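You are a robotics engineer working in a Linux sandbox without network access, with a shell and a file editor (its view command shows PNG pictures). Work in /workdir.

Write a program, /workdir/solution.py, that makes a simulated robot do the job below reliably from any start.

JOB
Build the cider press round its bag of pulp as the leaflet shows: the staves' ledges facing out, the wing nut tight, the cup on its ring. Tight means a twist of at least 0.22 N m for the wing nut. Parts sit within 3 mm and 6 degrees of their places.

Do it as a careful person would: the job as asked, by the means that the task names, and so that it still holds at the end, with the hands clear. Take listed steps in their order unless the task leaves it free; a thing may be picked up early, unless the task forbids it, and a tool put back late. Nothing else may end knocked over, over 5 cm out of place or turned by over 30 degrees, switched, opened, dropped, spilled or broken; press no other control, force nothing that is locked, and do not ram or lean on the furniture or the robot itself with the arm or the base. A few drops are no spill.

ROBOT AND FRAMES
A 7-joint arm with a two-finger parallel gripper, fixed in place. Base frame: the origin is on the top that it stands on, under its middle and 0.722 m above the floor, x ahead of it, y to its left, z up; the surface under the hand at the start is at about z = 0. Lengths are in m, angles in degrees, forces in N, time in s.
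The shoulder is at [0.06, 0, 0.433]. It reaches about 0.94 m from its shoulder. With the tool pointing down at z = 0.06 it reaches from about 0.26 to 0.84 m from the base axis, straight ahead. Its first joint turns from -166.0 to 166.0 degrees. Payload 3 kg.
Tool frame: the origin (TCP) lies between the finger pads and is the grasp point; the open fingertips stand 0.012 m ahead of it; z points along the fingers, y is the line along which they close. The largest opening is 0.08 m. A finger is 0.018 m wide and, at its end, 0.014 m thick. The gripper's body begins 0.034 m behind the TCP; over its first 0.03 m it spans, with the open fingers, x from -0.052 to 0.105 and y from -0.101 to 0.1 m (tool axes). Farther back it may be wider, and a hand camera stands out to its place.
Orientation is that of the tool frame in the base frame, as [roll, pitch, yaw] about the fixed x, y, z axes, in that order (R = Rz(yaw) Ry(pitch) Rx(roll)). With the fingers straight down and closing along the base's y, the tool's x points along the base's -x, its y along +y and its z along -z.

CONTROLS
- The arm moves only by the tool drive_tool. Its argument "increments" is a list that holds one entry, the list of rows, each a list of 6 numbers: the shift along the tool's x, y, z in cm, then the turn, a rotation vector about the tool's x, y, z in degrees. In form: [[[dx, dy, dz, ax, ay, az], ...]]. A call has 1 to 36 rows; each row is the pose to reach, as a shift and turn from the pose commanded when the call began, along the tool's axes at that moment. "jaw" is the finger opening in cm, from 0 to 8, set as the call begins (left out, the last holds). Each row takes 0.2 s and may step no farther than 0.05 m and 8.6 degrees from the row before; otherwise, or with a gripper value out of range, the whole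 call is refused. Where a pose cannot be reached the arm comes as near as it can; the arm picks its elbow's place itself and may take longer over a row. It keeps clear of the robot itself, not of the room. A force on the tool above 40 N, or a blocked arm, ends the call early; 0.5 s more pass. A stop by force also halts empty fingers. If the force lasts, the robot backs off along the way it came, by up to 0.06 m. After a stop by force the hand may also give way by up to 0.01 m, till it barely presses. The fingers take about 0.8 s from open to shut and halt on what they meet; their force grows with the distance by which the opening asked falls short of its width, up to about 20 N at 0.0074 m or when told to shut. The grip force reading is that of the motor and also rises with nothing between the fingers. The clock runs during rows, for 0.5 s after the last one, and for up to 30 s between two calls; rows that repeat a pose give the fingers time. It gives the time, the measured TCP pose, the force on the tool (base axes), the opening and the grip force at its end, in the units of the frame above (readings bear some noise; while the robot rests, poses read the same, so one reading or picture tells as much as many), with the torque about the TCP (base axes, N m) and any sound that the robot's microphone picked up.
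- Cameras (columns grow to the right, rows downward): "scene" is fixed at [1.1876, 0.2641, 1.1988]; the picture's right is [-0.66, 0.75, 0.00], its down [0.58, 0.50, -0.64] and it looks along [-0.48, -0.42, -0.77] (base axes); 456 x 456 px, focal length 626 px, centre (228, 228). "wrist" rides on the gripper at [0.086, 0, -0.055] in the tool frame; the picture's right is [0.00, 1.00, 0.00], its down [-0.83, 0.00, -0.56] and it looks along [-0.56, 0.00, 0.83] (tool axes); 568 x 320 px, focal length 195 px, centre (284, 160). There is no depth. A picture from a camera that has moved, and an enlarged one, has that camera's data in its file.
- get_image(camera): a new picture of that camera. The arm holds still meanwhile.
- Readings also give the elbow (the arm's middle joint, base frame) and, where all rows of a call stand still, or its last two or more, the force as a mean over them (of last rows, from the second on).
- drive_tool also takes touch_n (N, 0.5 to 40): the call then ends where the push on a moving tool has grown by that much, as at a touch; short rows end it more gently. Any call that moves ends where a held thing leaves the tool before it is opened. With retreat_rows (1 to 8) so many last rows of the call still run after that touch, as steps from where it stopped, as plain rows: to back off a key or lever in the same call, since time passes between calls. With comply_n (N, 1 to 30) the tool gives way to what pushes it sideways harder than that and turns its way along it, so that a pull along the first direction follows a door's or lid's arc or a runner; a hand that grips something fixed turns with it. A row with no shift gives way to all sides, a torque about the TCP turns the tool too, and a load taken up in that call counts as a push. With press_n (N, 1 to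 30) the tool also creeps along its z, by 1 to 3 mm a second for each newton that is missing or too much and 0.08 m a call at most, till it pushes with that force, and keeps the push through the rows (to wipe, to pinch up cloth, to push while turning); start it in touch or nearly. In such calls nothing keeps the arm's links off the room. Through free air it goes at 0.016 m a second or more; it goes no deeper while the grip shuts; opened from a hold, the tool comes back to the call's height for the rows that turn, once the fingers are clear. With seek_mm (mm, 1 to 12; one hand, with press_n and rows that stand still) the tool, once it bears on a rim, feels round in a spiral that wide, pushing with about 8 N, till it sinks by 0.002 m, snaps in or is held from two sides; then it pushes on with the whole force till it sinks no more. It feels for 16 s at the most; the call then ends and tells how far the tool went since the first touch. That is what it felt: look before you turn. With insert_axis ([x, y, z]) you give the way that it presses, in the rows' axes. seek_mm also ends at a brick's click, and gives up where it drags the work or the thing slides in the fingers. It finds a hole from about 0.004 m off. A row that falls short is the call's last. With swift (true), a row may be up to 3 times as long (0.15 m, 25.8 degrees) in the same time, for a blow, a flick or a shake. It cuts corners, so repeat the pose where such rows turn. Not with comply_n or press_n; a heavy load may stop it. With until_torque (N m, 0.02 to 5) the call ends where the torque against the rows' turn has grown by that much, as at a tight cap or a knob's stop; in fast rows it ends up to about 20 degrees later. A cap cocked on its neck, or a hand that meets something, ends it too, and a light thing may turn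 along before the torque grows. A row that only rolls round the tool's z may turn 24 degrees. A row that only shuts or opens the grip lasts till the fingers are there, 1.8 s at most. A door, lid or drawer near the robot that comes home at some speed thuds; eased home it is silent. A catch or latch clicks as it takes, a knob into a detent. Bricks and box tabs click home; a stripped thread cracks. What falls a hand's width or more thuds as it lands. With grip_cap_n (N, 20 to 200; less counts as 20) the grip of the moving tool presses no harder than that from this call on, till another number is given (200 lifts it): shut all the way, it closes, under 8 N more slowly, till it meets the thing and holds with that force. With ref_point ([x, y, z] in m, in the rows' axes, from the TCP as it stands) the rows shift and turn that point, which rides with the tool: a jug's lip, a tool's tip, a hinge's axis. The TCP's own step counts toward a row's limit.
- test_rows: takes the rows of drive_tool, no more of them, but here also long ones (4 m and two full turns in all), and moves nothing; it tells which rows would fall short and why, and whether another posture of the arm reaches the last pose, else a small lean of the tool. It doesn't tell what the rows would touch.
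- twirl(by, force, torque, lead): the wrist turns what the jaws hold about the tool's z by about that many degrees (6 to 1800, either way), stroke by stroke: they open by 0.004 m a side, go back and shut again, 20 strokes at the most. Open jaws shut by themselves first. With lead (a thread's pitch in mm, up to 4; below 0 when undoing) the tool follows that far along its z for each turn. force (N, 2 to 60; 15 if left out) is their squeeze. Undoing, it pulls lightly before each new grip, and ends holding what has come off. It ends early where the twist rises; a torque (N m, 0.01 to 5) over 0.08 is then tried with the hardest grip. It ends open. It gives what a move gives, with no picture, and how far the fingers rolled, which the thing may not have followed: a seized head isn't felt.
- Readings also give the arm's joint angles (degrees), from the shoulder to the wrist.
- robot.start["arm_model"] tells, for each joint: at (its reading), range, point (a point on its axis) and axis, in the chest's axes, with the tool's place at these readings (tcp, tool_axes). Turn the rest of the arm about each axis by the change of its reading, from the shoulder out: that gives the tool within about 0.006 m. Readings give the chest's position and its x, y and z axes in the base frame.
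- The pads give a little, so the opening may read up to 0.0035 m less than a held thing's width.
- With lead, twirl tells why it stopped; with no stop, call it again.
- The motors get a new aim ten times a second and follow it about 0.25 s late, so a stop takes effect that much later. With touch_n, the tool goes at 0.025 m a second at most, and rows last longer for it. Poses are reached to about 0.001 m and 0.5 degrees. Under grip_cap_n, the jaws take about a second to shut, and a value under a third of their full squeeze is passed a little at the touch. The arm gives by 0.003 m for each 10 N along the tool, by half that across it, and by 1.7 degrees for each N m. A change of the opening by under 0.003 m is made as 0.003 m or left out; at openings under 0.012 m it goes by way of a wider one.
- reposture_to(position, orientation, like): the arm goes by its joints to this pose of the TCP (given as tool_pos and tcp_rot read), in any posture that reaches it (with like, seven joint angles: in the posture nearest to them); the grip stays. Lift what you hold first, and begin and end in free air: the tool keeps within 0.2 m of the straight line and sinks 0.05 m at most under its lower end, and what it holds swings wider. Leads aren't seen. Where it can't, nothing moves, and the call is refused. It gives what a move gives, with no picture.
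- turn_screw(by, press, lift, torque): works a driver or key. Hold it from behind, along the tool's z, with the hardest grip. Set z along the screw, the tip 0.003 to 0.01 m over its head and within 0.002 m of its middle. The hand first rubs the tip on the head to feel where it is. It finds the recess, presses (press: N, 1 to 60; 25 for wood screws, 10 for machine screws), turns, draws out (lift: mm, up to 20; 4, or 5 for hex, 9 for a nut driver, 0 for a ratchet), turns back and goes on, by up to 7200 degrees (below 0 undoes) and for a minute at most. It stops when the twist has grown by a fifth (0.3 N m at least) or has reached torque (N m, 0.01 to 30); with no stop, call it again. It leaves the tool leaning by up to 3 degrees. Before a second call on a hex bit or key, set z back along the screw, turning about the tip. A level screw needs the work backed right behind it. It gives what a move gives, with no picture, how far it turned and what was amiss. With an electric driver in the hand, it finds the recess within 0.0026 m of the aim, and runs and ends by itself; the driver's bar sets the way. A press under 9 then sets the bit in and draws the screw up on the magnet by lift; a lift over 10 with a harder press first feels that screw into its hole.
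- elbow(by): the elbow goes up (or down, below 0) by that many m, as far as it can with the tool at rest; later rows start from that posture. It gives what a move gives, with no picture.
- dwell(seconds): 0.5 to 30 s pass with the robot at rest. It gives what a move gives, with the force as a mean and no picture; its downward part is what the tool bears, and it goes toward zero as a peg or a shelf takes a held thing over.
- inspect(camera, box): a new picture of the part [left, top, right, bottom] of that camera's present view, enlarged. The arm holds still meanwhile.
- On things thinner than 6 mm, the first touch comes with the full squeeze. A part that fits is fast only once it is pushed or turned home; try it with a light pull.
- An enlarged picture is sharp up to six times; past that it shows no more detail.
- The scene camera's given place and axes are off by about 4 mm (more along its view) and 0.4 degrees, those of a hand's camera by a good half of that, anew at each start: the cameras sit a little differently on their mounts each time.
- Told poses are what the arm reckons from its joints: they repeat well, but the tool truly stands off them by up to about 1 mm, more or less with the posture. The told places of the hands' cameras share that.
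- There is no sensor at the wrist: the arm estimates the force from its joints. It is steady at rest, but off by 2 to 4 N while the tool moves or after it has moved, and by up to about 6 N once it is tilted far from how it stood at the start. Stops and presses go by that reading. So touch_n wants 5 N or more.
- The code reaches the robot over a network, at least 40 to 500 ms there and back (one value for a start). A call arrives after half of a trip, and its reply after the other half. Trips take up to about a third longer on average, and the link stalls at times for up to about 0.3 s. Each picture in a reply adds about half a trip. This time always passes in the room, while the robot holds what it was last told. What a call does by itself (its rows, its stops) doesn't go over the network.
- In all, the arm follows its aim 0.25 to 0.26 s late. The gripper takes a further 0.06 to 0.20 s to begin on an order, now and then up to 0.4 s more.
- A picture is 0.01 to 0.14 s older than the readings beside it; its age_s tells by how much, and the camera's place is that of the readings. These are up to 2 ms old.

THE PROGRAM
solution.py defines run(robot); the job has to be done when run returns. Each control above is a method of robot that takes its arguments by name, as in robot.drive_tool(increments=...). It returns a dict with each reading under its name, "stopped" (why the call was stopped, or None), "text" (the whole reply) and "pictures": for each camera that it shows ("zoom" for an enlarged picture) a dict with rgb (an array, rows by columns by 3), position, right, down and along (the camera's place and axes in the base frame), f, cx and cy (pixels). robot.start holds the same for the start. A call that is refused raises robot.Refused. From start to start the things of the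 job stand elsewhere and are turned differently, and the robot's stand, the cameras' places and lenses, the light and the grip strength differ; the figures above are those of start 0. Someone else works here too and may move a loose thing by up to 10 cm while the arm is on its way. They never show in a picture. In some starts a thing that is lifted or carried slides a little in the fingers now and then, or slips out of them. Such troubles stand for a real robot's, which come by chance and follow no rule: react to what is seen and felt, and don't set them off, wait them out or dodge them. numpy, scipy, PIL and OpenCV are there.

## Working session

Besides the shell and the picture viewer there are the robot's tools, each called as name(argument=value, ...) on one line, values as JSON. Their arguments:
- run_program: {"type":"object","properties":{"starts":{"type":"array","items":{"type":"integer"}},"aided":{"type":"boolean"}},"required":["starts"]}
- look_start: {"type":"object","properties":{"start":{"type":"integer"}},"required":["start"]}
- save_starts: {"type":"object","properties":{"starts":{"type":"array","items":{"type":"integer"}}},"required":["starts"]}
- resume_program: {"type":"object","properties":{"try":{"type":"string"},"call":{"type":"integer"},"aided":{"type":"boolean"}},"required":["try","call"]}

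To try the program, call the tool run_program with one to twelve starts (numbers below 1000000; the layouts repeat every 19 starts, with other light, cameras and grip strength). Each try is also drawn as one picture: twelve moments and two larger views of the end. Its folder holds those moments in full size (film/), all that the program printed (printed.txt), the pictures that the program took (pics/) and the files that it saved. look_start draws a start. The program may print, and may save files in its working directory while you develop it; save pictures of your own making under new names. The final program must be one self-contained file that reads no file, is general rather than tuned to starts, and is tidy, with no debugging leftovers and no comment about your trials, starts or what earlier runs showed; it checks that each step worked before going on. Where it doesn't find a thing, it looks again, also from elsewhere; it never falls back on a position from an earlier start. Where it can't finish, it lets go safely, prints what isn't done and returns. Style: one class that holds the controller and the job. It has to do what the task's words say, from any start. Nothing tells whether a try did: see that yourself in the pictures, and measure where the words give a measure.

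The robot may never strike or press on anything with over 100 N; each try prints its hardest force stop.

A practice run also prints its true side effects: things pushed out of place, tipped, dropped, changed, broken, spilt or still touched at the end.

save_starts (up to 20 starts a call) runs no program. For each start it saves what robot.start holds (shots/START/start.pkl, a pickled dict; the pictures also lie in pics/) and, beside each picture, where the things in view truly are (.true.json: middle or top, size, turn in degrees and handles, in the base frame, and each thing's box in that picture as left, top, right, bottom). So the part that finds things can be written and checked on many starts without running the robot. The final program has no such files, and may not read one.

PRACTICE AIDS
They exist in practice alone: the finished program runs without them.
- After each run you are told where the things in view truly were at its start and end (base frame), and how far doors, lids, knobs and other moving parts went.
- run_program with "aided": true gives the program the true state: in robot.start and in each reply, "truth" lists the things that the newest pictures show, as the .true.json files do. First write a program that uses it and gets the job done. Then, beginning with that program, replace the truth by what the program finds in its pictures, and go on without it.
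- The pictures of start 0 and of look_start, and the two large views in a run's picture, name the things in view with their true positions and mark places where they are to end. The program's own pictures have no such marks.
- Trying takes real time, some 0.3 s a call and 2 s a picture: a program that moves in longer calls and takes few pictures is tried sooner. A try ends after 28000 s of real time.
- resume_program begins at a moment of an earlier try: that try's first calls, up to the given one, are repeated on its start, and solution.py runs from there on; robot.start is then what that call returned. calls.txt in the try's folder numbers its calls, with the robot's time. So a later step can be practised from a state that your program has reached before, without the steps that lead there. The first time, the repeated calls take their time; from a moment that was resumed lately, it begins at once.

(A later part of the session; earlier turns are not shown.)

```bash
cd /workdir && cat dev/p6_control.py dev/p7_plan.py
```

```text
# ---------------------------------------------------------------- the controller and the job

RUN_UP = np.array([1.5, 1.5, 5]) * MM
Mishap = InterruptedError


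class CiderPress:
    """Drives the robot through the leaflet's steps."""

    def __init__(self, robot):
        self.robot = robot
        self.random = np.random.default_rng(0)
        self.limits = np.array(robot.start["arm_model"]["range"]).T
        self.mount = np.eye(4)
        self.things = [make_thing("pedestal", np.eye(4))]
        self.caution = 1.0
        self.mat = self.stand = None
        self.held = self.hold = self.grip = None
        self.opening = robot.start["width"]
        self.note(robot.start)
        self.aim = self.tool

    # ------------------------------------------------------------ moving

    def note(self, reply):
        self.tool = pose(reply["tool_pos"], Rotation.from_euler("xyz", reply["tcp_rot"], degrees=True).as_matrix())
        self.joints = np.array(reply["joint angles"])
        self.force, self.torque = np.array(reply["ft_force"]), np.array(reply["ft_torque"])
        self.width = reply["width"]
        self.stopped = reply["stopped"]
        self.reply = reply

    def rows(self, poses):
        twists = [twist_between(np.eye(4), inverse(self.aim) @ p) for p in poses]
        return [[np.r_[100 * t[:3], np.degrees(t[3:])].round(4).tolist() for t in twists]]

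    def move(self, *targets, stride=0.025, swing=7.0, rest=0, **options):
        """Moves the tool in straight lines; False if it was stopped or fell short."""
        poses = [self.aim]
        for target in targets:
            start = poses[-1]
            distance, degrees = gap(start, target)
            count = int(max(distance / stride, degrees / swing)) + 1
            poses += [twisted(start, twist_between(start, target) * (k + 1) / count) for k in range(count)]
        poses = poses[1:] + poses[-1:] * rest
        while poses:
            part, poses = poses[:36], poses[36:]
            self.note(self.robot.drive_tool(increments=self.rows(part), **options))
            distance, degrees = gap(self.tool, part[-1])
            if self.stopped or distance > 0.008 or degrees > 4:
                self.aim = self.tool
                return False
            self.aim = part[-1]
        return True

    def jaws(self, opening, **options):
        self.opening = min(opening, 0.08)
        self.move(self.aim, jaw=round(100 * self.opening, 3), **options)

    def travel(self, joints):
        """Takes the arm to that posture through free air."""
        clutter = self.clutter()
        route = self.route(self.joints, joints, clutter)
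        if route is None:
            raise Mishap("no free way for the arm")
        for posture in route:
            self.swing_to(posture)

    def swing_to(self, joints, splits=2):
        """Goes to the posture by the joints, in stages where the tool's path would bulge or sag."""
        places = link_poses(np.linspace(self.joints, joints, 9))[:, 7, :3, 3]
        bulge = np.linalg.norm(places - np.linspace(places[0], places[-1], 9), axis=1).max()
        if bulge > 0.14 or places[:, 2].min() < places[[0, -1], 2].min() - 0.03:
            self.swing_to((self.joints + joints) / 2, splits)
            self.swing_to(joints, splits)
            return
        target = link_poses(joints)[7]
        angles = Rotation.from_matrix(target[:3, :3]).as_euler("xyz", degrees=True)
        try:
            self.note(self.robot.reposture_to(position=target[:3, 3].tolist(), orientation=angles.tolist(),
                                              like=joints.tolist()))
        except self.robot.Refused as refusal:
            log("refused", self.joints, joints, refusal)
            if not splits:
                raise Mishap(f"the arm refused a posture: {refusal}") from refusal
            self.swing_to((self.joints + joints) / 2, splits - 1)
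            self.swing_to(joints, splits - 1)
            return
        log_swing(self, joints)
        arrived = not self.stopped and gap(self.tool, target)[0] < 0.01
        self.aim = target if arrived else self.tool
        if not arrived:
            raise Mishap(f"the arm was stopped on its way: {self.stopped}")

    # ------------------------------------------------------------ room for the arm and the hand

    def others(self, *skipped):
        return [t for t in self.things if t is not self.held and not any(t is s for s in skipped)]

    def clutter(self, *skipped):
        return cKDTree(np.concatenate([carry(t.pose, t.shape.skin) for t in self.others(*skipped)]))

    def floor(self, points):
        """Height up to which the room under the points counts as taken."""
        return ground(self.mat, points, 0.004) if self.mat else np.full(points.shape[:-1], 0.29)

    def room(self, centres, sizes, clutter):
        """The least free space round a set of balls (..., ball, 3)."""
        above = centres[..., 2] - self.floor(centres)
        return (np.minimum(clutter.query(centres, distance_upper_bound=0.15)[0], above) - sizes).min(-1)

    def arm_room(self, joints, clutter):
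        """Free space round the arm's links, and between the hand and the arm."""
        frames = link_poses(joints)
        balls = arm_balls(frames)
        hand = np.einsum("nij,kj->nki", frames[:, 7, :3, :3], HAND_BALLS[:, :3]) + frames[:, None, 7, :3, 3]
        outer = np.concatenate([balls[:, 7:], hand], 1)
        sizes = np.r_[BALL_SIZE[7:], HAND_BALLS[:, 3]]
        column = np.clip(outer[..., 2:], 0.1, SHOULDER[2]) * Z + SHOULDER * (X + Y)
        girth = np.interp(outer[..., 2], (0.12, 0.2, 0.27, 0.34), (0.09, 0.07, 0.07, 0.115))
        to_column = (np.linalg.norm(outer - column, axis=2) - girth - sizes).min(1)
        to_arm = np.linalg.norm(hand[:, :, None] - balls[:, None, :9], axis=3) - BALL_SIZE[:9] - HAND_BALLS[:, 3:]
        return np.minimum.reduce([self.room(balls, BALL_SIZE, clutter), to_column, to_arm.min((1, 2)) + 0.02])

    def air(self, tools, clutter):
        """Free space round the hand, and what it carries, at tool poses on its way."""
        balls = HAND_BALLS
        if self.held:
            points = thinned(carry(self.hold, self.held.shape.skin), 0.02)
            balls = np.r_[balls, np.c_[points, np.full(len(points), 0.01)]]
        centres = np.einsum("nij,kj->nki", tools[:, :3, :3], balls[:, :3]) + tools[:, None, :3, 3]
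        return self.room(centres, balls[:, 3], clutter)

    def hand_room(self, tool, opening, points, sweep=0):
        """Free space round the hand's true shape, up to 0.02 m. The fingertips may go near the ground."""
        hand = hand_shape(round(opening / MM), sweep)
        corners = carry(tool, hand.corners)
        height = corners[:, 2] - self.floor(corners)
        least = min(0.02, np.where(hand.corners[:, 2] > 0, 8 * (height - 0.7 * MM), height).min())
        if least < 0:
            return least
        local = carry(inverse(tool), points)
        local = local[((local > hand.low - least) & (local < hand.high + least)).all(1)]
        return min(least, depth_in(hand, local).min(initial=1.0))

    def strain(self, joints):
        """How awkward postures are: near the joints' ends, stretched, or with the elbow aside."""
        spare = np.minimum(joints - self.limits[0], self.limits[1] - joints)
        return (np.sum(np.maximum(1 - spare / 25, 0) ** 2, -1) + np.maximum(1 - joints[..., 3] / 55, 0) ** 2 * 3
                + (np.maximum(joints[..., 3] - 152, 0) / 8) ** 2 + (joints[..., 2] / 110) ** 2 + (joints[..., 4] / 200) ** 2)

    def postures(self, *tools):
        """The rows of postures that take the tool through those poses, the easiest first."""
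        joints = np.stack([solve_arm(tool, ROLLS).reshape(-1, 7) for tool in tools], 1)
        valid = ((joints > self.limits[0] + 4) & (joints < self.limits[1] - 4)).all((1, 2)) & (joints[..., 3] > 36).all(1)
        joints = joints[valid & (np.abs(np.diff(joints, axis=1)) < 50).all((1, 2))]
        return joints[np.argsort(self.strain(joints).max(1))]

    def freedom(self, joints, clutter):
        """Free space round the arm, the hand and its load in each posture."""
        return np.minimum(self.air(link_poses(joints)[:, 7], clutter), self.arm_room(joints, clutter) + 0.012)

    def way_is_free(self, chain, clutter):
        """Whether the way through the postures keeps its distance, or at least gains it near its two ends."""
        joints = np.concatenate([np.linspace(a, b, int(np.abs(b - a).max() / 2) + 3) for a, b in zip(chain, chain[1:])])
        places = link_poses(joints)[:, 7, :3, 3]
        gone = np.linalg.norm(places[:, None] - places[[0, -1]], axis=2)
        needed = np.minimum(0.022, (self.freedom(joints[[0, -1]], clutter) - 0.003 + 0.1 * gone).min(1))
        return all((self.freedom(joints[rows], clutter) >= needed[rows]).all() for rows in (np.s_[::7], np.s_[:]))

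    def raised(self, joints, height):
        """The posture most like that one with the tool higher up, and nearer to a handy reach."""
        tool = link_poses(joints)[7]
        out = (tool[:3, 3] - SHOULDER) * (X + Y)
        inward = np.clip(0.45 - np.linalg.norm(out), -height, height) * unit(out) / 2
        options = np.r_[self.postures(pose(inward + height * Z) @ tool)[:, 0], [joints]]
        return options[np.argmin(np.abs(options - joints).max(1)[:-1] + 10 * self.strain(options[:-1])) if len(options) > 1 else 0]

    def detours(self, start, end):
        """Lists of postures to go through on the way, the plainest first."""
        yield []
        for height in (0.06, 0.13, 0.22):
            first, last = self.raised(start, height), self.raised(end, height)
            yield from ([first], [last], [first, last])
        for attempt in range(300):
            shares = ([0.5], [0.1, 0.9], [0.3, 0.7], [0.05, 0.5, 0.95])[attempt % 4]
            between = start + np.outer(shares, end - start)
            between += (EASY_POSTURE - between) * [0, 1, 0, 1, 0, 0.6, 0] * self.random.uniform(0, min(1, 0.3 + attempt / 40))
            between += self.random.normal(size=between.shape) * min(25, attempt / 8)
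            between = np.clip(between, self.limits[0] + 8, self.limits[1] - [8, 8, 8, 16, 8, 8, 8])
            yield [self.raised(start, 0.1), *between, self.raised(end, 0.1)] if attempt % 3 == 2 else list(between)

    def route(self, start, end, clutter):
        for between in self.detours(start, end):
            if self.way_is_free([start, *between, end], clutter):
                return [*between, end]
        return None

    # ------------------------------------------------------------ looking

    def snap(self, points=None, margin=0.01):
        """A picture by the hand's camera, enlarged to the points, or to all above the fingers."""
        box_ = np.array([93, 0, 475, 215])
        if points is not None:
            camera = Record(pose=self.tool @ CAMERA @ self.mount, f=self.robot.start["pictures"]["wrist"]["f"],
                            centre=WRIST_SIZE / 2)
            pixels = project(camera, points)
            pad = margin * camera.f / np.linalg.norm(points - camera.pose[:3, 3], axis=1).min()
            low, high = np.clip([pixels.min(0) - pad, pixels.max(0) + pad], 0, WRIST_SIZE)
            half = WRIST_SIZE * np.clip(((high - low) / WRIST_SIZE).max(), 1 / 6, 1) / 2
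            middle = np.clip((low + high) / 2, half, WRIST_SIZE - half)
            box_ = np.r_[middle - half, middle + half]
        picture = self.robot.inspect(camera="wrist", box=np.round(box_).astype(int).tolist())["pictures"]["zoom"]
        view = make_view(picture, self.mount)
        self.aim = self.tool = view.tool = view.told @ inverse(CAMERA)
        view.blockers = [Record(shape=finger_shape(round(self.width / MM)), pose=view.tool)]
        return view

    def face(self, point, eyes, merit=None):
        """Takes the camera to the best of the eyes that it can reach, looking at the point."""
        clutter, options = self.clutter(), []
        for k, eye in enumerate(eyes):
            along = unit(point - eye)
            side = unit(np.cross(along, [0.6, 0.8, 0.01]))
            frame = pose(eye, np.c_[side, np.cross(along, side), along])
            tools = np.array([frame @ turn(Z, roll) @ inverse(SIGHT) for roll in range(0, 360, 30)])
            for tool in tools[self.air(tools, clutter) > 0.02]:
                joints = self.postures(tool)[:12, 0]
                if len(joints):
                    cost = self.strain(joints) + np.abs(joints - self.joints).max(1) / 70
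                    options.append((cost.min() - (0 if merit is None else merit[k]), joints[cost.argmin()]))
        for _, joints in sorted(options, key=lambda option: option[0])[:40]:
            if self.arm_room(joints[None], clutter)[0] > 0.02 and self.route(self.joints, joints, clutter):
                try:
                    self.travel(joints)
                    return True
                except Mishap:
                    pass
        return False

    def survey_spots(self):
        """Points of the table to look at: those on or near the mat as the scene camera shows it."""
        spots = np.array([(x, y, 0) for x in np.arange(-0.3, 0.95, 0.2) for y in np.arange(-0.9, 0.95, 0.2)])
        reach = np.linalg.norm(spots[:, :2] - SHOULDER[:2], axis=1)
        spots = spots[(reach > 0.13) & (reach < 0.9)]
        scene = make_view(self.robot.start["pictures"]["scene"])
        cells = np.stack([*np.meshgrid(np.arange(-0.5, 1.2, 0.01), np.arange(-1.2, 1.2, 0.01)), np.zeros((240, 170))], -1)
        green = is_green(sample(scene, cells)) & in_frame(scene, cells) & (np.linalg.norm(cells, axis=2) < 1.1)
        green = cv2.morphologyEx(green.astype(np.uint8), cv2.MORPH_OPEN, np.ones((5, 5)))
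        if green.sum() > 1000:
            spots = spots[cKDTree(cells[green > 0]).query(spots)[0] < 0.19]
        return list(spots)

    def survey(self, spots):
        views, spots = [], list(spots)
        while spots:
            here = (self.tool @ CAMERA)[:3, 3]
            spot = spots.pop(int(np.argmin([np.linalg.norm((s - here)[:2]) + 0.3 * np.radians(bearing(s - SHOULDER))
                                            for s in spots])))
            outward = unit((spot - SHOULDER) * (X + Y))
            aside = np.array([0, -0.1, 0.1, -0.2, 0.2, 0.3])
            if self.face(spot, [spot + 0.45 * Z + a * outward for a in aside], -6 * np.abs(aside)):
                views.append(self.snap())
        return views

    # ------------------------------------------------------------ choosing grips

    def station(self, name, ways, grip, clutter, seated):
        """How the hand can serve a part at the end of one of its ways: come or go open, go or come loaded."""
        tool = ways[0][-1] @ grip.pose
        if tool[2, 2] > -0.45 or not clears_part(name, grip):
            return None
        points = clutter.data[clutter.query_ball_point(tool[:3, 3] - 0.07 * tool[:3, 2], 0.25)]
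        least, options = self.caution * (1.3 if seated else 2.5) * MM, []
        for play in (0.002, 0.004) if seated else (0.0035, 0.006, 0.01):
            opening = min(grip.width + 2 * play, 0.08)
            room = self.hand_room(tool, opening, points, 70)
            if room < least:
                break
            options.append((0.006 / room + (0.002 if seated else 0.006) / play, opening, room))
        if not options or not len(self.postures(tool)):
            return None
        cost, opening, room = min(options)
        cost += 2 * (1 + tool[2, 2]) + 2 * (seated and name == "stave" and grip.pose[0, 0] < 0)
        for rank, way in enumerate(ways):
            parts = [twisted(a, twist_between(a, b) * share) for a, b in zip(way, way[1:]) for share in (0, 0.4, 0.7, 0.9)]
            if any(self.hand_room(at @ grip.pose, grip.width, points) < least for at in parts):
                continue
            if name != "cup" and seated or self.lifts_clear(name, parts, way[-1], clutter):
                for back in (0.1, 0.06):
                    joints = self.reach(clutter, tool @ shift(z=-back), tool, *[at @ grip.pose for at in way[-2::-1]])
                    if joints is not None:
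                        cost += self.strain(joints).max() + 0.3 * rank + 5 * (0.1 - back)
                        return Record(way=way, opening=opening, room=room, back=back, joints=joints, cost=cost)
        return None

    def reach(self, clutter, *tools):
        """The easiest postures that take the tool through those poses, from the first in free air."""
        if self.air(tools[0][None], clutter)[0] > -0.004:
            joints = self.postures(*tools)
            for row in joints[:len(joints) * 3 // 4 + 1:len(joints) // 16 + 1]:
                if self.arm_room(row, clutter).min() > 0.01 * self.caution:
                    return row
        return None

    def lifts_clear(self, name, poses, rest, clutter):
        skin = thinned(SHAPES[name].skin, 0.008)
        skin = skin[carry(rest, skin)[:, 2] > carry(rest, skin)[:, 2].min() + 0.005]
        gaps = [clutter.query(carry(at, skin), distance_upper_bound=0.01)[0].min() for at in [*poses, rest]]
        return min(gaps) >= min(gaps[-1] - MM, 0.004)

    def ways_to(self, at, grip):
        """Ways by which a loose part can come down to that pose, or be lifted from it."""
        back = -(at @ grip.pose)[:3, 2] * (X + Y)
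        raised = [[shift(z=height) @ at, at] for height in (0.13, 0.07)]
        return raised + [[pose(0.1 * back + 0.09 * Z) @ at, pose(0.05 * back + 0.012 * Z) @ at, shift(z=0.008) @ at, at]]

    def served(self, name, site, grip, clutter):
        key = (site.pose @ grip.pose + 1).round(4).tobytes()
        if key not in site.stations:
            site.stations[key] = self.station(name, site.ways or self.ways_to(site.pose, grip), grip, clutter, bool(site.seat))
        return site.stations[key]

    def best_move(self, name, start, goals, clutter):
        """The best grip and ways to take a part from its start to one of the goals."""
        best, tried = None, 0
        for grip in grips_for(name):
            if best and (tried > 30 or grip.cost + 2 > best.cost):
                break
            if goals[0].seat and not grip.final:
                continue
            pick = self.served(name, start, grip, clutter)
            for goal in goals if pick else ():
                if best and grip.cost + pick.cost + 0.9 > best.cost:
                    break
                drop = self.served(name, goal, grip, clutter)
                if drop and (not best or grip.cost + pick.cost + drop.cost < best.cost):
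                    best = Record(grip=grip, pick=pick, drop=drop, goal=goal, cost=grip.cost + pick.cost + drop.cost)
            tried += bool(pick and best)
        return best

    def chain(self, name, start, levels, clutter):
        """The first of the moves that take a part through one site of each level, with the cost of the worst."""
        stages = levels[0]
        while stages:
            move = self.best_move(name, start, stages, clutter)
            if not move or len(levels) == 1:
                return move
            after = self.chain(name, move.goal, levels[1:], clutter)
            if after and after.pick.cost < 5:
                move.cost = max(move.cost, after.cost)
                return move
            stages = [stage for stage in stages if stage.stations is not move.goal.stations]
        return None

    def free_spot(self, thing, clutter):
        """A level, handy place with room all round, to set a part down and grip it anew."""
        spots = lattice(self.mat.pose @ shift(0, 0.07), 0.45, 0.3, 0.02).reshape(-1, 3)
        border = 0.1 if thing.name == "hoop" else 0.06
        spots = spots[ground(self.mat, spots, border) == ground(self.mat, spots, -border)]
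        spots[:, 2] = ground(self.mat, spots)
        room = np.minimum(cKDTree(clutter.data[:, :2]).query(spots[:, :2])[0], 0.15)
        reach = np.linalg.norm((spots - SHOULDER)[:, :2], axis=1)
        return spots[np.argmax(room - 3 * (reach - 0.52) ** 2 + self.random.normal(0, 0.004, len(spots)))]

    def stages(self, thing, seat, spot, attitude):
        """Sites for the part at that spot, at all turns."""
        rest, stations = resting(thing.shape, attitude), {}
        if thing.name in ROUND and abs(attitude[2, 2]) > 0.7:
            return [site(pose(spot) @ rest @ twin, stations=stations) for twin in seat.twins]
        return [site(pose(spot) @ turn(Z, yaw) @ rest) for yaw in range(0, 360, 30)]

    def plan(self, things, seat):
        """The next move toward filling the seat, and the part that it is for.

        A part goes straight to the seat if it can, else by way of a free spot, else it is first pushed clear.
        """
        name = seat.name
        for self.caution in (1.0, 0.6, 0.3):
            stations, clutter = {}, self.clutter(*things)
            seats = [site(self.stand.pose @ seat.pose @ twin, [[self.stand.pose @ at @ twin for at in way] for way in seat.ways],
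                          seat, stations) for twin in seat.twins]
            easiest = min((grip.cost + drop.cost for grip in grips_for(name) if grip.final for goal in seats[:6]
                           for drop in [self.served(name, goal, grip, clutter)] if drop), default=None)
            if easiest is None:
                continue
            starts = [(thing, site(thing.pose), self.clutter(thing)) for thing in things]
            options = []
            for depth in (0, 1, 1, 2):
                for thing, start, clutter in starts:
                    spot, attitudes = self.free_spot(thing, clutter), [squared(thing.pose), UPRIGHT][2 - depth:]
                    levels = [self.stages(thing, seat, spot, attitude) for attitude in attitudes]
                    move = self.chain(name, start, [*levels, seats], clutter)
                    if move:
                        move.thing, move.cost = thing, move.cost + 2.5 * depth
                        options.append(move)
                        if move.cost < easiest + 5 + 2.5 * depth:
                            return min(options, key=lambda option: option.cost)
            if options:
                return min(options, key=lambda option: option.cost)
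            for thing, _, clutter in starts:
                move = self.plan_push(thing, clutter)
                if move:
                    return move
        return None

    def pushers(self, thing, way):
        """Poses of the shut hand just behind a part that is to be pushed that way."""
        skin = carry(thing.pose, thing.shape.skin)
        hand, middle = hand_shape(0), middle_of(thing)
        for yaw, tilt in product((0, 90, 180, 270), (0, -15, 15, -30, 30, -45, 45)):
            tool = turn(Z, bearing(way) + yaw) @ turn(Y, tilt) @ turn(X, 180)
            tips = carry(tool, hand.corners[hand.corners[:, 2] > 0])
            tool = pose((middle - tips.mean(0)) * (X + Y) + Z * (skin[:, 2].min() + 0.003 - tips[:, 2].min())) @ tool
            for back in np.arange(0.014, 0.09, 0.002):
                behind = pose(-back * way) @ tool
                if depth_in(hand, carry(inverse(behind), skin)).min() > 0.003:
                    if depth_in(hand_shape(0, 70), carry(inverse(behind), skin)).min() > 0.002:
                        yield behind
                    break

    def plan_push(self, thing, clutter):
        """A push with shut fingers that brings a cramped part to where it can be gripped."""
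        level, best = squared(thing.pose), None
        along = bearing(level[:3, np.abs(level[2, :3]).argmin()])
        for way in map(heading, along + np.arange(0, 360, 30 if thing.name in ROUND else 90)):
            tools = [(tool, room) for tool in self.pushers(thing, way)
                     for room in [self.hand_room(tool, 0, clutter.data, 70)] if room > 0.0025 * self.caution]
            for distance in (0.04, 0.06, 0.09, 0.12) if tools else ():
                path = [pose(d * way) @ thing.pose for d in np.arange(0, distance + MM, 0.01)]
                heights = [ground(self.mat, carry(at, thing.shape.corners)).max() for at in path]
                if max(heights) > heights[0] or not self.lifts_clear(thing.name, path, path[0], clutter):
                    break
                end = make_thing(thing.name, shift(z=heights[-1] - heights[0]) @ path[-1])
                picks = (self.served(thing.name, site(end.pose), grip, clutter) for grip in grips_for(thing.name)[::3])
                if on_brink(end, self.mat) or not any(pick and pick.cost < 4 for pick in picks):
                    continue
                for tool, room in tools:
                    line = [pose(d * way) @ tool for d in np.linspace(0, distance + 0.003, 5)]
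                    room = min(room, *[self.hand_room(at, 0, clutter.data, 70) for at in line])
                    joints = self.reach(clutter, tool @ shift(z=-0.08), tool, line[-1]) if room > 0.002 else None
                    if joints is not None:
                        cost = 0.01 / room + self.strain(joints).max() + 4 * (1 + tool[2, 2]) + 15 * distance
                        if not best or cost < best.cost:
                            best = Record(thing=thing, goal=None, tool=tool, end=end.pose, joints=joints, cost=cost,
                                          stroke=(distance + 0.003) * way)
                break
        return best
```

```bash
cd /workdir && cat dev/p8_job.py dev/dbg.py dev/build.py dev/resume.py tools/res.sh
```

```text
    # ------------------------------------------------------------ finding and measuring

    def calibrate(self, things, spreads, views, reaches):
        """Fits the things together with the place of the camera on its mount."""
        for reach in reaches:
            error = settle_poses(things, spreads, views, self.others(*things), reach * MM, leeway(3, 3, 0.3, 0.3), JITTER)
            self.mount = self.mount @ twisted(np.eye(4), error)
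            for view in views:
                view.pose = view.told @ self.mount

    def find_mat(self, views):
        guess = guess_mat(views)
        mats = [make_thing("mat", guess @ turn(Z, yaw)) for yaw in (0, 180)]
        for mat in mats:
            search_pose(mat, views, self.things, leeway(8, 0, 0, 1), self.random)
            for reach in (0.012, 0.007):
                settle_poses([mat], [leeway(6, 0, 0, 1)], views, self.things, reach, view_spread=leeway(2, 2, 0.2, 0.2))
        self.mat = max(mats, key=lambda mat: edge_support(mat, views, self.things)[0])
        self.things.append(self.mat)
        self.calibrate([self.mat], [leeway(4, 0, 0, 0.5)], views, (8, 5, 3))
        log("mat", self.mat.pose[:3, 3], bearing(self.mat.pose[:3, 0]), edge_support(self.mat, views, self.others(self.mat)), twist_between(np.eye(4), self.mount))

    def views_round(self, centre, points, bearings):
        """Pictures of the points from above and from several sides."""
        views = []
        for side in bearings:
            eyes = [centre + heading(side + a) * r + Z * h for a in (0, -25, 25) for r, h in ((0.2, 0.33), (0.15, 0.36))]
            if self.face(centre, eyes, [0, -0.3, -0.3, -0.6, -0.3, -0.6]):
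                views.append(self.snap(points))
        return views

    def take_stock(self):
        """Finds the mat, the stand and the parts, and calibrates the hand's camera on them."""
        self.move(shift(z=max(0, 0.38 - self.tool[2, 3])) @ self.aim)
        views = self.survey(self.survey_spots())
        self.find_mat(views)
        cells = lattice(self.mat.pose @ shift(0, 0.12), 0.66, 0.38, CELL)
        self.things += find_parts(PARTS, views, cells, self.things, self.mat, self.random)
        self.stand = next(t for t in self.things if t.name == "stand")
        tray = carry(self.stand.pose, lathe((88, 60), (88, 80)) * MM)
        near = self.views_round(tray.mean(0), tray, (0, 90, 180, 270))
        self.calibrate([self.mat, self.stand], [leeway(2, 0, 0, 0.2), leeway(3, 2, 1, 1)], views + near, (5, 3, 2, 1.5))
        log("stand", show(self.stand.pose), edge_support(self.stand, near, self.others(self.stand)), twist_between(np.eye(4), self.mount))
        for thing in self.loose():
            refit(thing, views, self.things, leeway(1.5, 1, 1, 2), self.random)

    def loose(self):
        return [t for t in self.others() if t.name in PARTS and t is not self.stand and not t.seat]

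    def confirm(self, thing):
        """Measures a loose part from where the hand is; whether it was seen there."""
        view = self.snap(corners_of(thing), 0.02)
        fit = examine(thing, [view], self.others(thing), self.mat, self.random)
        log("confirm", thing.name, show(fit.pose), "moved", gap(thing.pose, fit.pose), "support", fit.support, fit.evidence)
        log_view("confirm", view, [fit], self.others(thing))
        if fit.support > LIKELY:
            thing.pose = fit.pose
        return fit.support > LIKELY

    def measure_stand(self, views, across=1.0):
        """Fits the stand, with all that is on it, to pictures from the arm's present posture."""
        before = self.stand.pose
        refit(self.stand, views, self.things, leeway(across, 0.7, 0.15, across / 3), self.random)
        for thing in self.things:
            if thing.seat:
                thing.pose = self.stand.pose @ inverse(before) @ thing.pose
        log("  stand moved", 1000 * twist_between(before, self.stand.pose), "support", self.stand.support, self.stand.evidence)

    def measure_held(self, slide=1.5):
        """Measures how the part lies in the fingers."""
        part = self.held
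        if self.width < self.grip.width - 0.005:
            raise Mishap(f"the {part.name} slipped out of the fingers")
        part.pose = self.tool @ self.hold
        view = self.snap(corners_of(part))
        fits = []
        for wide in (slide, 4):
            at = view.tool @ self.hold
            spread = leeway_in_hand(view.tool, at[:3, 3], wide, 1.5 * wide)
            fits.append(refit(make_thing(part.name, at), [view], self.others(), spread, self.random))
            if fits[-1].support > SURE:
                break
        fit = max(fits, key=lambda t: t.support)
        log("  held", part.name, "change", 1000 * twist_between(inverse(self.hold), inverse(fit.pose) @ view.tool), "support", [t.support for t in fits], fit.evidence)
        log_view("held", view, [fit], self.others())
        part.pose, self.hold = fit.pose, inverse(view.tool) @ fit.pose
        return view

    # ------------------------------------------------------------ taking and putting

    def feel(self, target, stride=0.001, force=6):
        """Moves gently toward the target till something is touched; how far short of it the tool stopped."""
        self.move(target, stride=stride, touch_n=force)
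        log("  feel", self.stopped, "short", 1000 * (self.tool[:3, 3] - target[:3, 3]), "force", self.force)
        return gap(self.tool, target)[0]

    def take(self, thing, move):
        """Grips the part and lifts it."""
        self.jaws(move.pick.opening)
        self.travel(move.pick.joints[0])
        planned = thing.pose
        if not self.confirm(thing):
            raise Mishap(f"a {thing.name} was not where it had been")
        if gap(planned, thing.pose)[1] > 20:
            raise Mishap(f"a {thing.name} lay another way round")
        tool = thing.pose @ move.grip.pose
        hover = tool @ shift(z=-move.pick.back)
        self.move(hover, tool @ shift(z=-0.04), stride=0.015)
        if self.feel(tool, 0.004, 8) > 0.003:
            self.move(hover)
            raise Mishap(f"the fingers met something on their way to a {thing.name}")
        self.jaws(0)
        log("  gripped", self.width, move.grip.width, self.reply["grip_force"], self.force)
        if abs(self.width - move.grip.width + MM) > 0.0035:
            self.jaws(move.pick.opening)
            self.move(hover)
            raise Mishap(f"the fingers did not close on a {thing.name} as they should")
        self.held, self.grip, self.hold = thing, move.grip, inverse(self.tool) @ thing.pose
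        thing.seat = None
        lift = [thing.pose @ inverse(planned) @ at @ inverse(self.hold) for at in move.pick.way[-2::-1]]
        self.move(*lift, stride=0.015)
        log("  lifted", self.stopped, self.width, self.force, self.torque)
        self.measure_held()

    def release(self, move):
        part, tool = self.held, self.aim
        part.pose = self.tool @ self.hold
        self.jaws(move.drop.opening)
        self.held = None
        self.move(tool @ shift(z=-0.03), stride=0.006)
        self.move(tool @ shift(z=-move.drop.back))

    def set_down(self, move):
        """Stands the held part on a free spot."""
        part, way = self.held, move.drop.way
        self.travel(move.drop.joints[-1])
        self.measure_held()
        self.move(*[at @ inverse(self.hold) for at in [*way[:-1], shift(z=0.006) @ way[-1]]], stride=0.015)
        self.feel(shift(z=-0.003) @ way[-1] @ inverse(self.hold), force=5)
        self.release(move)
        if not self.confirm(part):
            raise Mishap(f"a {part.name} did not stay where it was set down")

    def line_up(self, place):
        """Brings the held part to a pose in the stand's frame, by what the camera sees of both."""
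        for attempt in range(5):
            tool = self.stand.pose @ place @ inverse(self.hold)
            self.move(pose(RUN_UP) @ tool, stride=0.012)
            self.move(tool, stride=0.003, rest=1)
            self.measure_held(1.0)
            view = self.snap(carry(self.stand.pose, lathe((88, 60), (88, 80), (5, 222)) * MM))
            self.measure_stand([view])
            log_view("line", view, [self.stand, self.held], self.things)
            wanted = self.stand.pose @ place
            error = twist_between(wanted, self.held.pose)
            log("  line up", 1000 * error[:3], np.degrees(error[3:]))
            if np.linalg.norm(error[:2]) < 0.35 * MM + 0.05 * MM * attempt and np.linalg.norm(error[3:]) < np.radians(0.8):
                return

    def bring(self, move):
        """Carries the held part to just before its seat; the last stretch of its way, in the stand's frame."""
        way = [inverse(self.stand.pose) @ at for at in move.drop.way]
        self.travel(move.drop.joints[-1])
        self.measure_held()
        self.measure_stand([self.snap(carry(self.stand.pose, lathe((88, 60), (88, 80), (5, 222)) * MM))], 1.5)
        self.move(self.stand.pose @ way[0] @ inverse(self.hold))
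        return way[1:]

    def insert(self, move):
        """Sets the held part in its seat."""
        part, way = self.held, self.bring(move)
        for attempt in range(4):
            self.line_up(way[0])
            for at in way[1:-1]:
                self.feel(self.stand.pose @ at @ inverse(self.hold), 0.003, 8)
            home = self.stand.pose @ way[-1] @ inverse(self.hold)
            self.feel(shift(z=-0.004) @ home)
            log("  seated?", 1000 * (self.tool[:3, 3] - home[:3, 3]))
            if self.tool[2, 3] < home[2, 3] + 0.003:
                break
            self.move(*[self.stand.pose @ at @ inverse(self.hold) for at in way[-2::-1]], stride=0.005)
        self.release(move)
        self.check_seat(part, move.goal.seat)

    def check_seat(self, part, seat):
        """Measures the part where it was put, and notes whether that is its seat."""
        self.measure_stand([self.snap(carry(self.stand.pose, lathe((88, 60), (88, 80), (5, 222)) * MM))])
        view = self.snap(corners_of(part))
        refit(part, [view], self.things, leeway(1.5, 1, 1, 2), self.random)
        log_view("seat", view, [part], self.things)
        distance, degrees = min((gap(self.stand.pose @ seat.pose @ twin, part.pose) for twin in seat.twins), key=lambda g: g[1])
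        log("  in seat", show(inverse(self.stand.pose) @ part.pose), distance, degrees, part.support, part.evidence)
        part.seat = seat

    # ------------------------------------------------------------ the job

    def choices(self, seat, last):
        """The loose parts that would do for a seat: the one last handled first, then the farthest."""
        return sorted((t for t in self.loose() if t.name == seat.name),
                      key=lambda t: (t is not last, -np.linalg.norm(t.pose[:2, 3])))

    def fit_part(self, seat):
        """Brings one part to that seat."""
        thing = None
        for _ in range(8):
            choices = sorted((t for t in self.loose() if t.name == seat.name),
                             key=lambda t: (t is not thing, gap(t.pose, self.stand.pose)[0]))
            thing, move = next(((t, m) for t in choices for m in [self.plan(t, seat)] if m), (None, None))
            if not move:
                raise RuntimeError(f"no way to bring a {seat.name} to its place")
            log("==", self.reply["time"], seat.name, "seat" if move.goal.seat else "stage", show(thing.pose), "grip", show(move.grip.pose), move.pick.joints[1].round(), move.drop.joints[1].round())
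            try:
                self.take(thing, move)
            except Mishap as mishap:
                print(mishap)
                if self.held:
                    raise
                continue
            if not move.goal.seat:
                self.set_down(move)
            elif seat.name == "wing nut":
                self.screw_on(move)
            else:
                self.insert(move)
            if thing.seat:
                return

    def screw_on(self, move):
        way = self.bring(move)
        self.line_up(way[0])
        raise RuntimeError("nut")

    def build(self):
        self.take_stock()
        for seat in LEAFLET:
            if any(t.seat is seat for t in self.things):
                continue
            self.fit_part(seat)
            log_state(self)


def run(robot):
    job = CiderPress(robot)
    try:
        job.build()
    finally:
        log_state(job)
import pickle, os, time, warnings
warnings.filterwarnings('ignore',message='Gimbal')
np.set_printoptions(suppress=True, linewidth=200, legacy='1.25')
def _r(x):
    if isinstance(x,(np.ndarray,float,np.floating)): return np.round(x,4 if np.abs(x).max(initial=0)<0.1 else 2)
    if isinstance(x,(list,tuple)): return [_r(y) for y in x]
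    return x
def log(*a):
    print(*[str(_r(x)).replace('the force on the tool changed by as much as was asked; the commanded pose now lies on the row\'s line, as far along as the tool got','TOUCH') for x in a],flush=True)
def show(T):
    return '%s%s'%((T[:3,3]*1000).round(1),Rotation.from_matrix(T[:3,:3]).as_euler('xyz',degrees=True).round(1))
_n=[0]
def log_view(tag,view,things,others):
    if not os.path.basename(os.getcwd())[:3].isdigit(): return
    _n[0]+=1; print('   [view %d]'%_n[0])
    cv2.imwrite('v%03d.png'%_n[0],view.image[...,::-1].astype(np.uint8))
    pickle.dump(dict(tag=tag,view={k:v for k,v in vars(view).items() if k not in('image','blockers')},things=[(t.name,t.pose) for t in things],
        others=[(t.name,t.pose) for t in others if not any(t is x for x in things)],blockers=[b.shape.high[1] for b in view.blockers]),open('v%03d.pk'%_n[0],'wb'))
_k=[0]
def log_state(job):
    _k[0]+=1
    print('## state',_k[0],'time',job.reply['time'],'cpu %.0f'%time.process_time())
    pickle.dump(dict(mount=job.mount,things=[(t.name,t.pose,[i for i,s in enumerate(LEAFLET) if s is t.seat]) for t in job.things],time=job.reply['time'],
        held=[i for i,t in enumerate(job.things) if t is job.held],hold=job.hold,grip=job.grip),open('state%02d.pk'%_k[0],'wb'))
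def log_swing(job,joints):
    d=np.abs(job.joints-joints).max()
    if d>3: log('   swing off',d,job.joints.round(),joints.round(),job.stopped)
"""build.py [final] [extra part ...]: writes solution.py"""
import sys,re,ast
final='final' in sys.argv; extra=[a for a in sys.argv[1:] if a!='final']
parts=['p1_geom']+([] if final else ['dbg'])+['p2_arm','p3_vision','p4_shapes','p4b_grips','p5_find','p6_control','p7_plan','p8_job']+extra
src=''.join(open('/workdir/dev/%s.py'%p).read() for p in parts)
if final: src=''.join(l for l in src.splitlines(True) if not re.match(r'\s*log(_\w+)?\(',l))
ast.parse(src); open('/workdir/solution.py','w').write(src); print(len(src.splitlines()),'lines')


def _load(job):
    d=pickle.load(open(open('/workdir/dev/resume.txt').read().strip(),'rb'))
    job.mount=d['mount']; job.things=[]
    for name,at,seat in d['things']:
        t=make_thing(name,at); t.seat=LEAFLET[seat[0]] if seat else None; job.things.append(t)
    job.mat=next(t for t in job.things if t.name=='mat'); job.stand=next(t for t in job.things if t.name=='stand')
    if d['held']: job.held=job.things[d['held'][0]]; job.hold=d['hold']; job.grip=d['grip']
CiderPress.take_stock=_load
#!/bin/bash
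# res.sh run state : prepares a resume from that state, prints the call number
cd /workdir; R=$(ls -d runs/$1*|head -1); echo /workdir/$R/state$(printf %02d $2).pk > dev/resume.txt
python3 dev/build.py resume $3
T=$(grep "## state $2 " $R/printed.txt | awk '{print $5}'); echo $R time $T; grep -F " $T" $R/calls.txt | cut -c1-100 | tail -2
```

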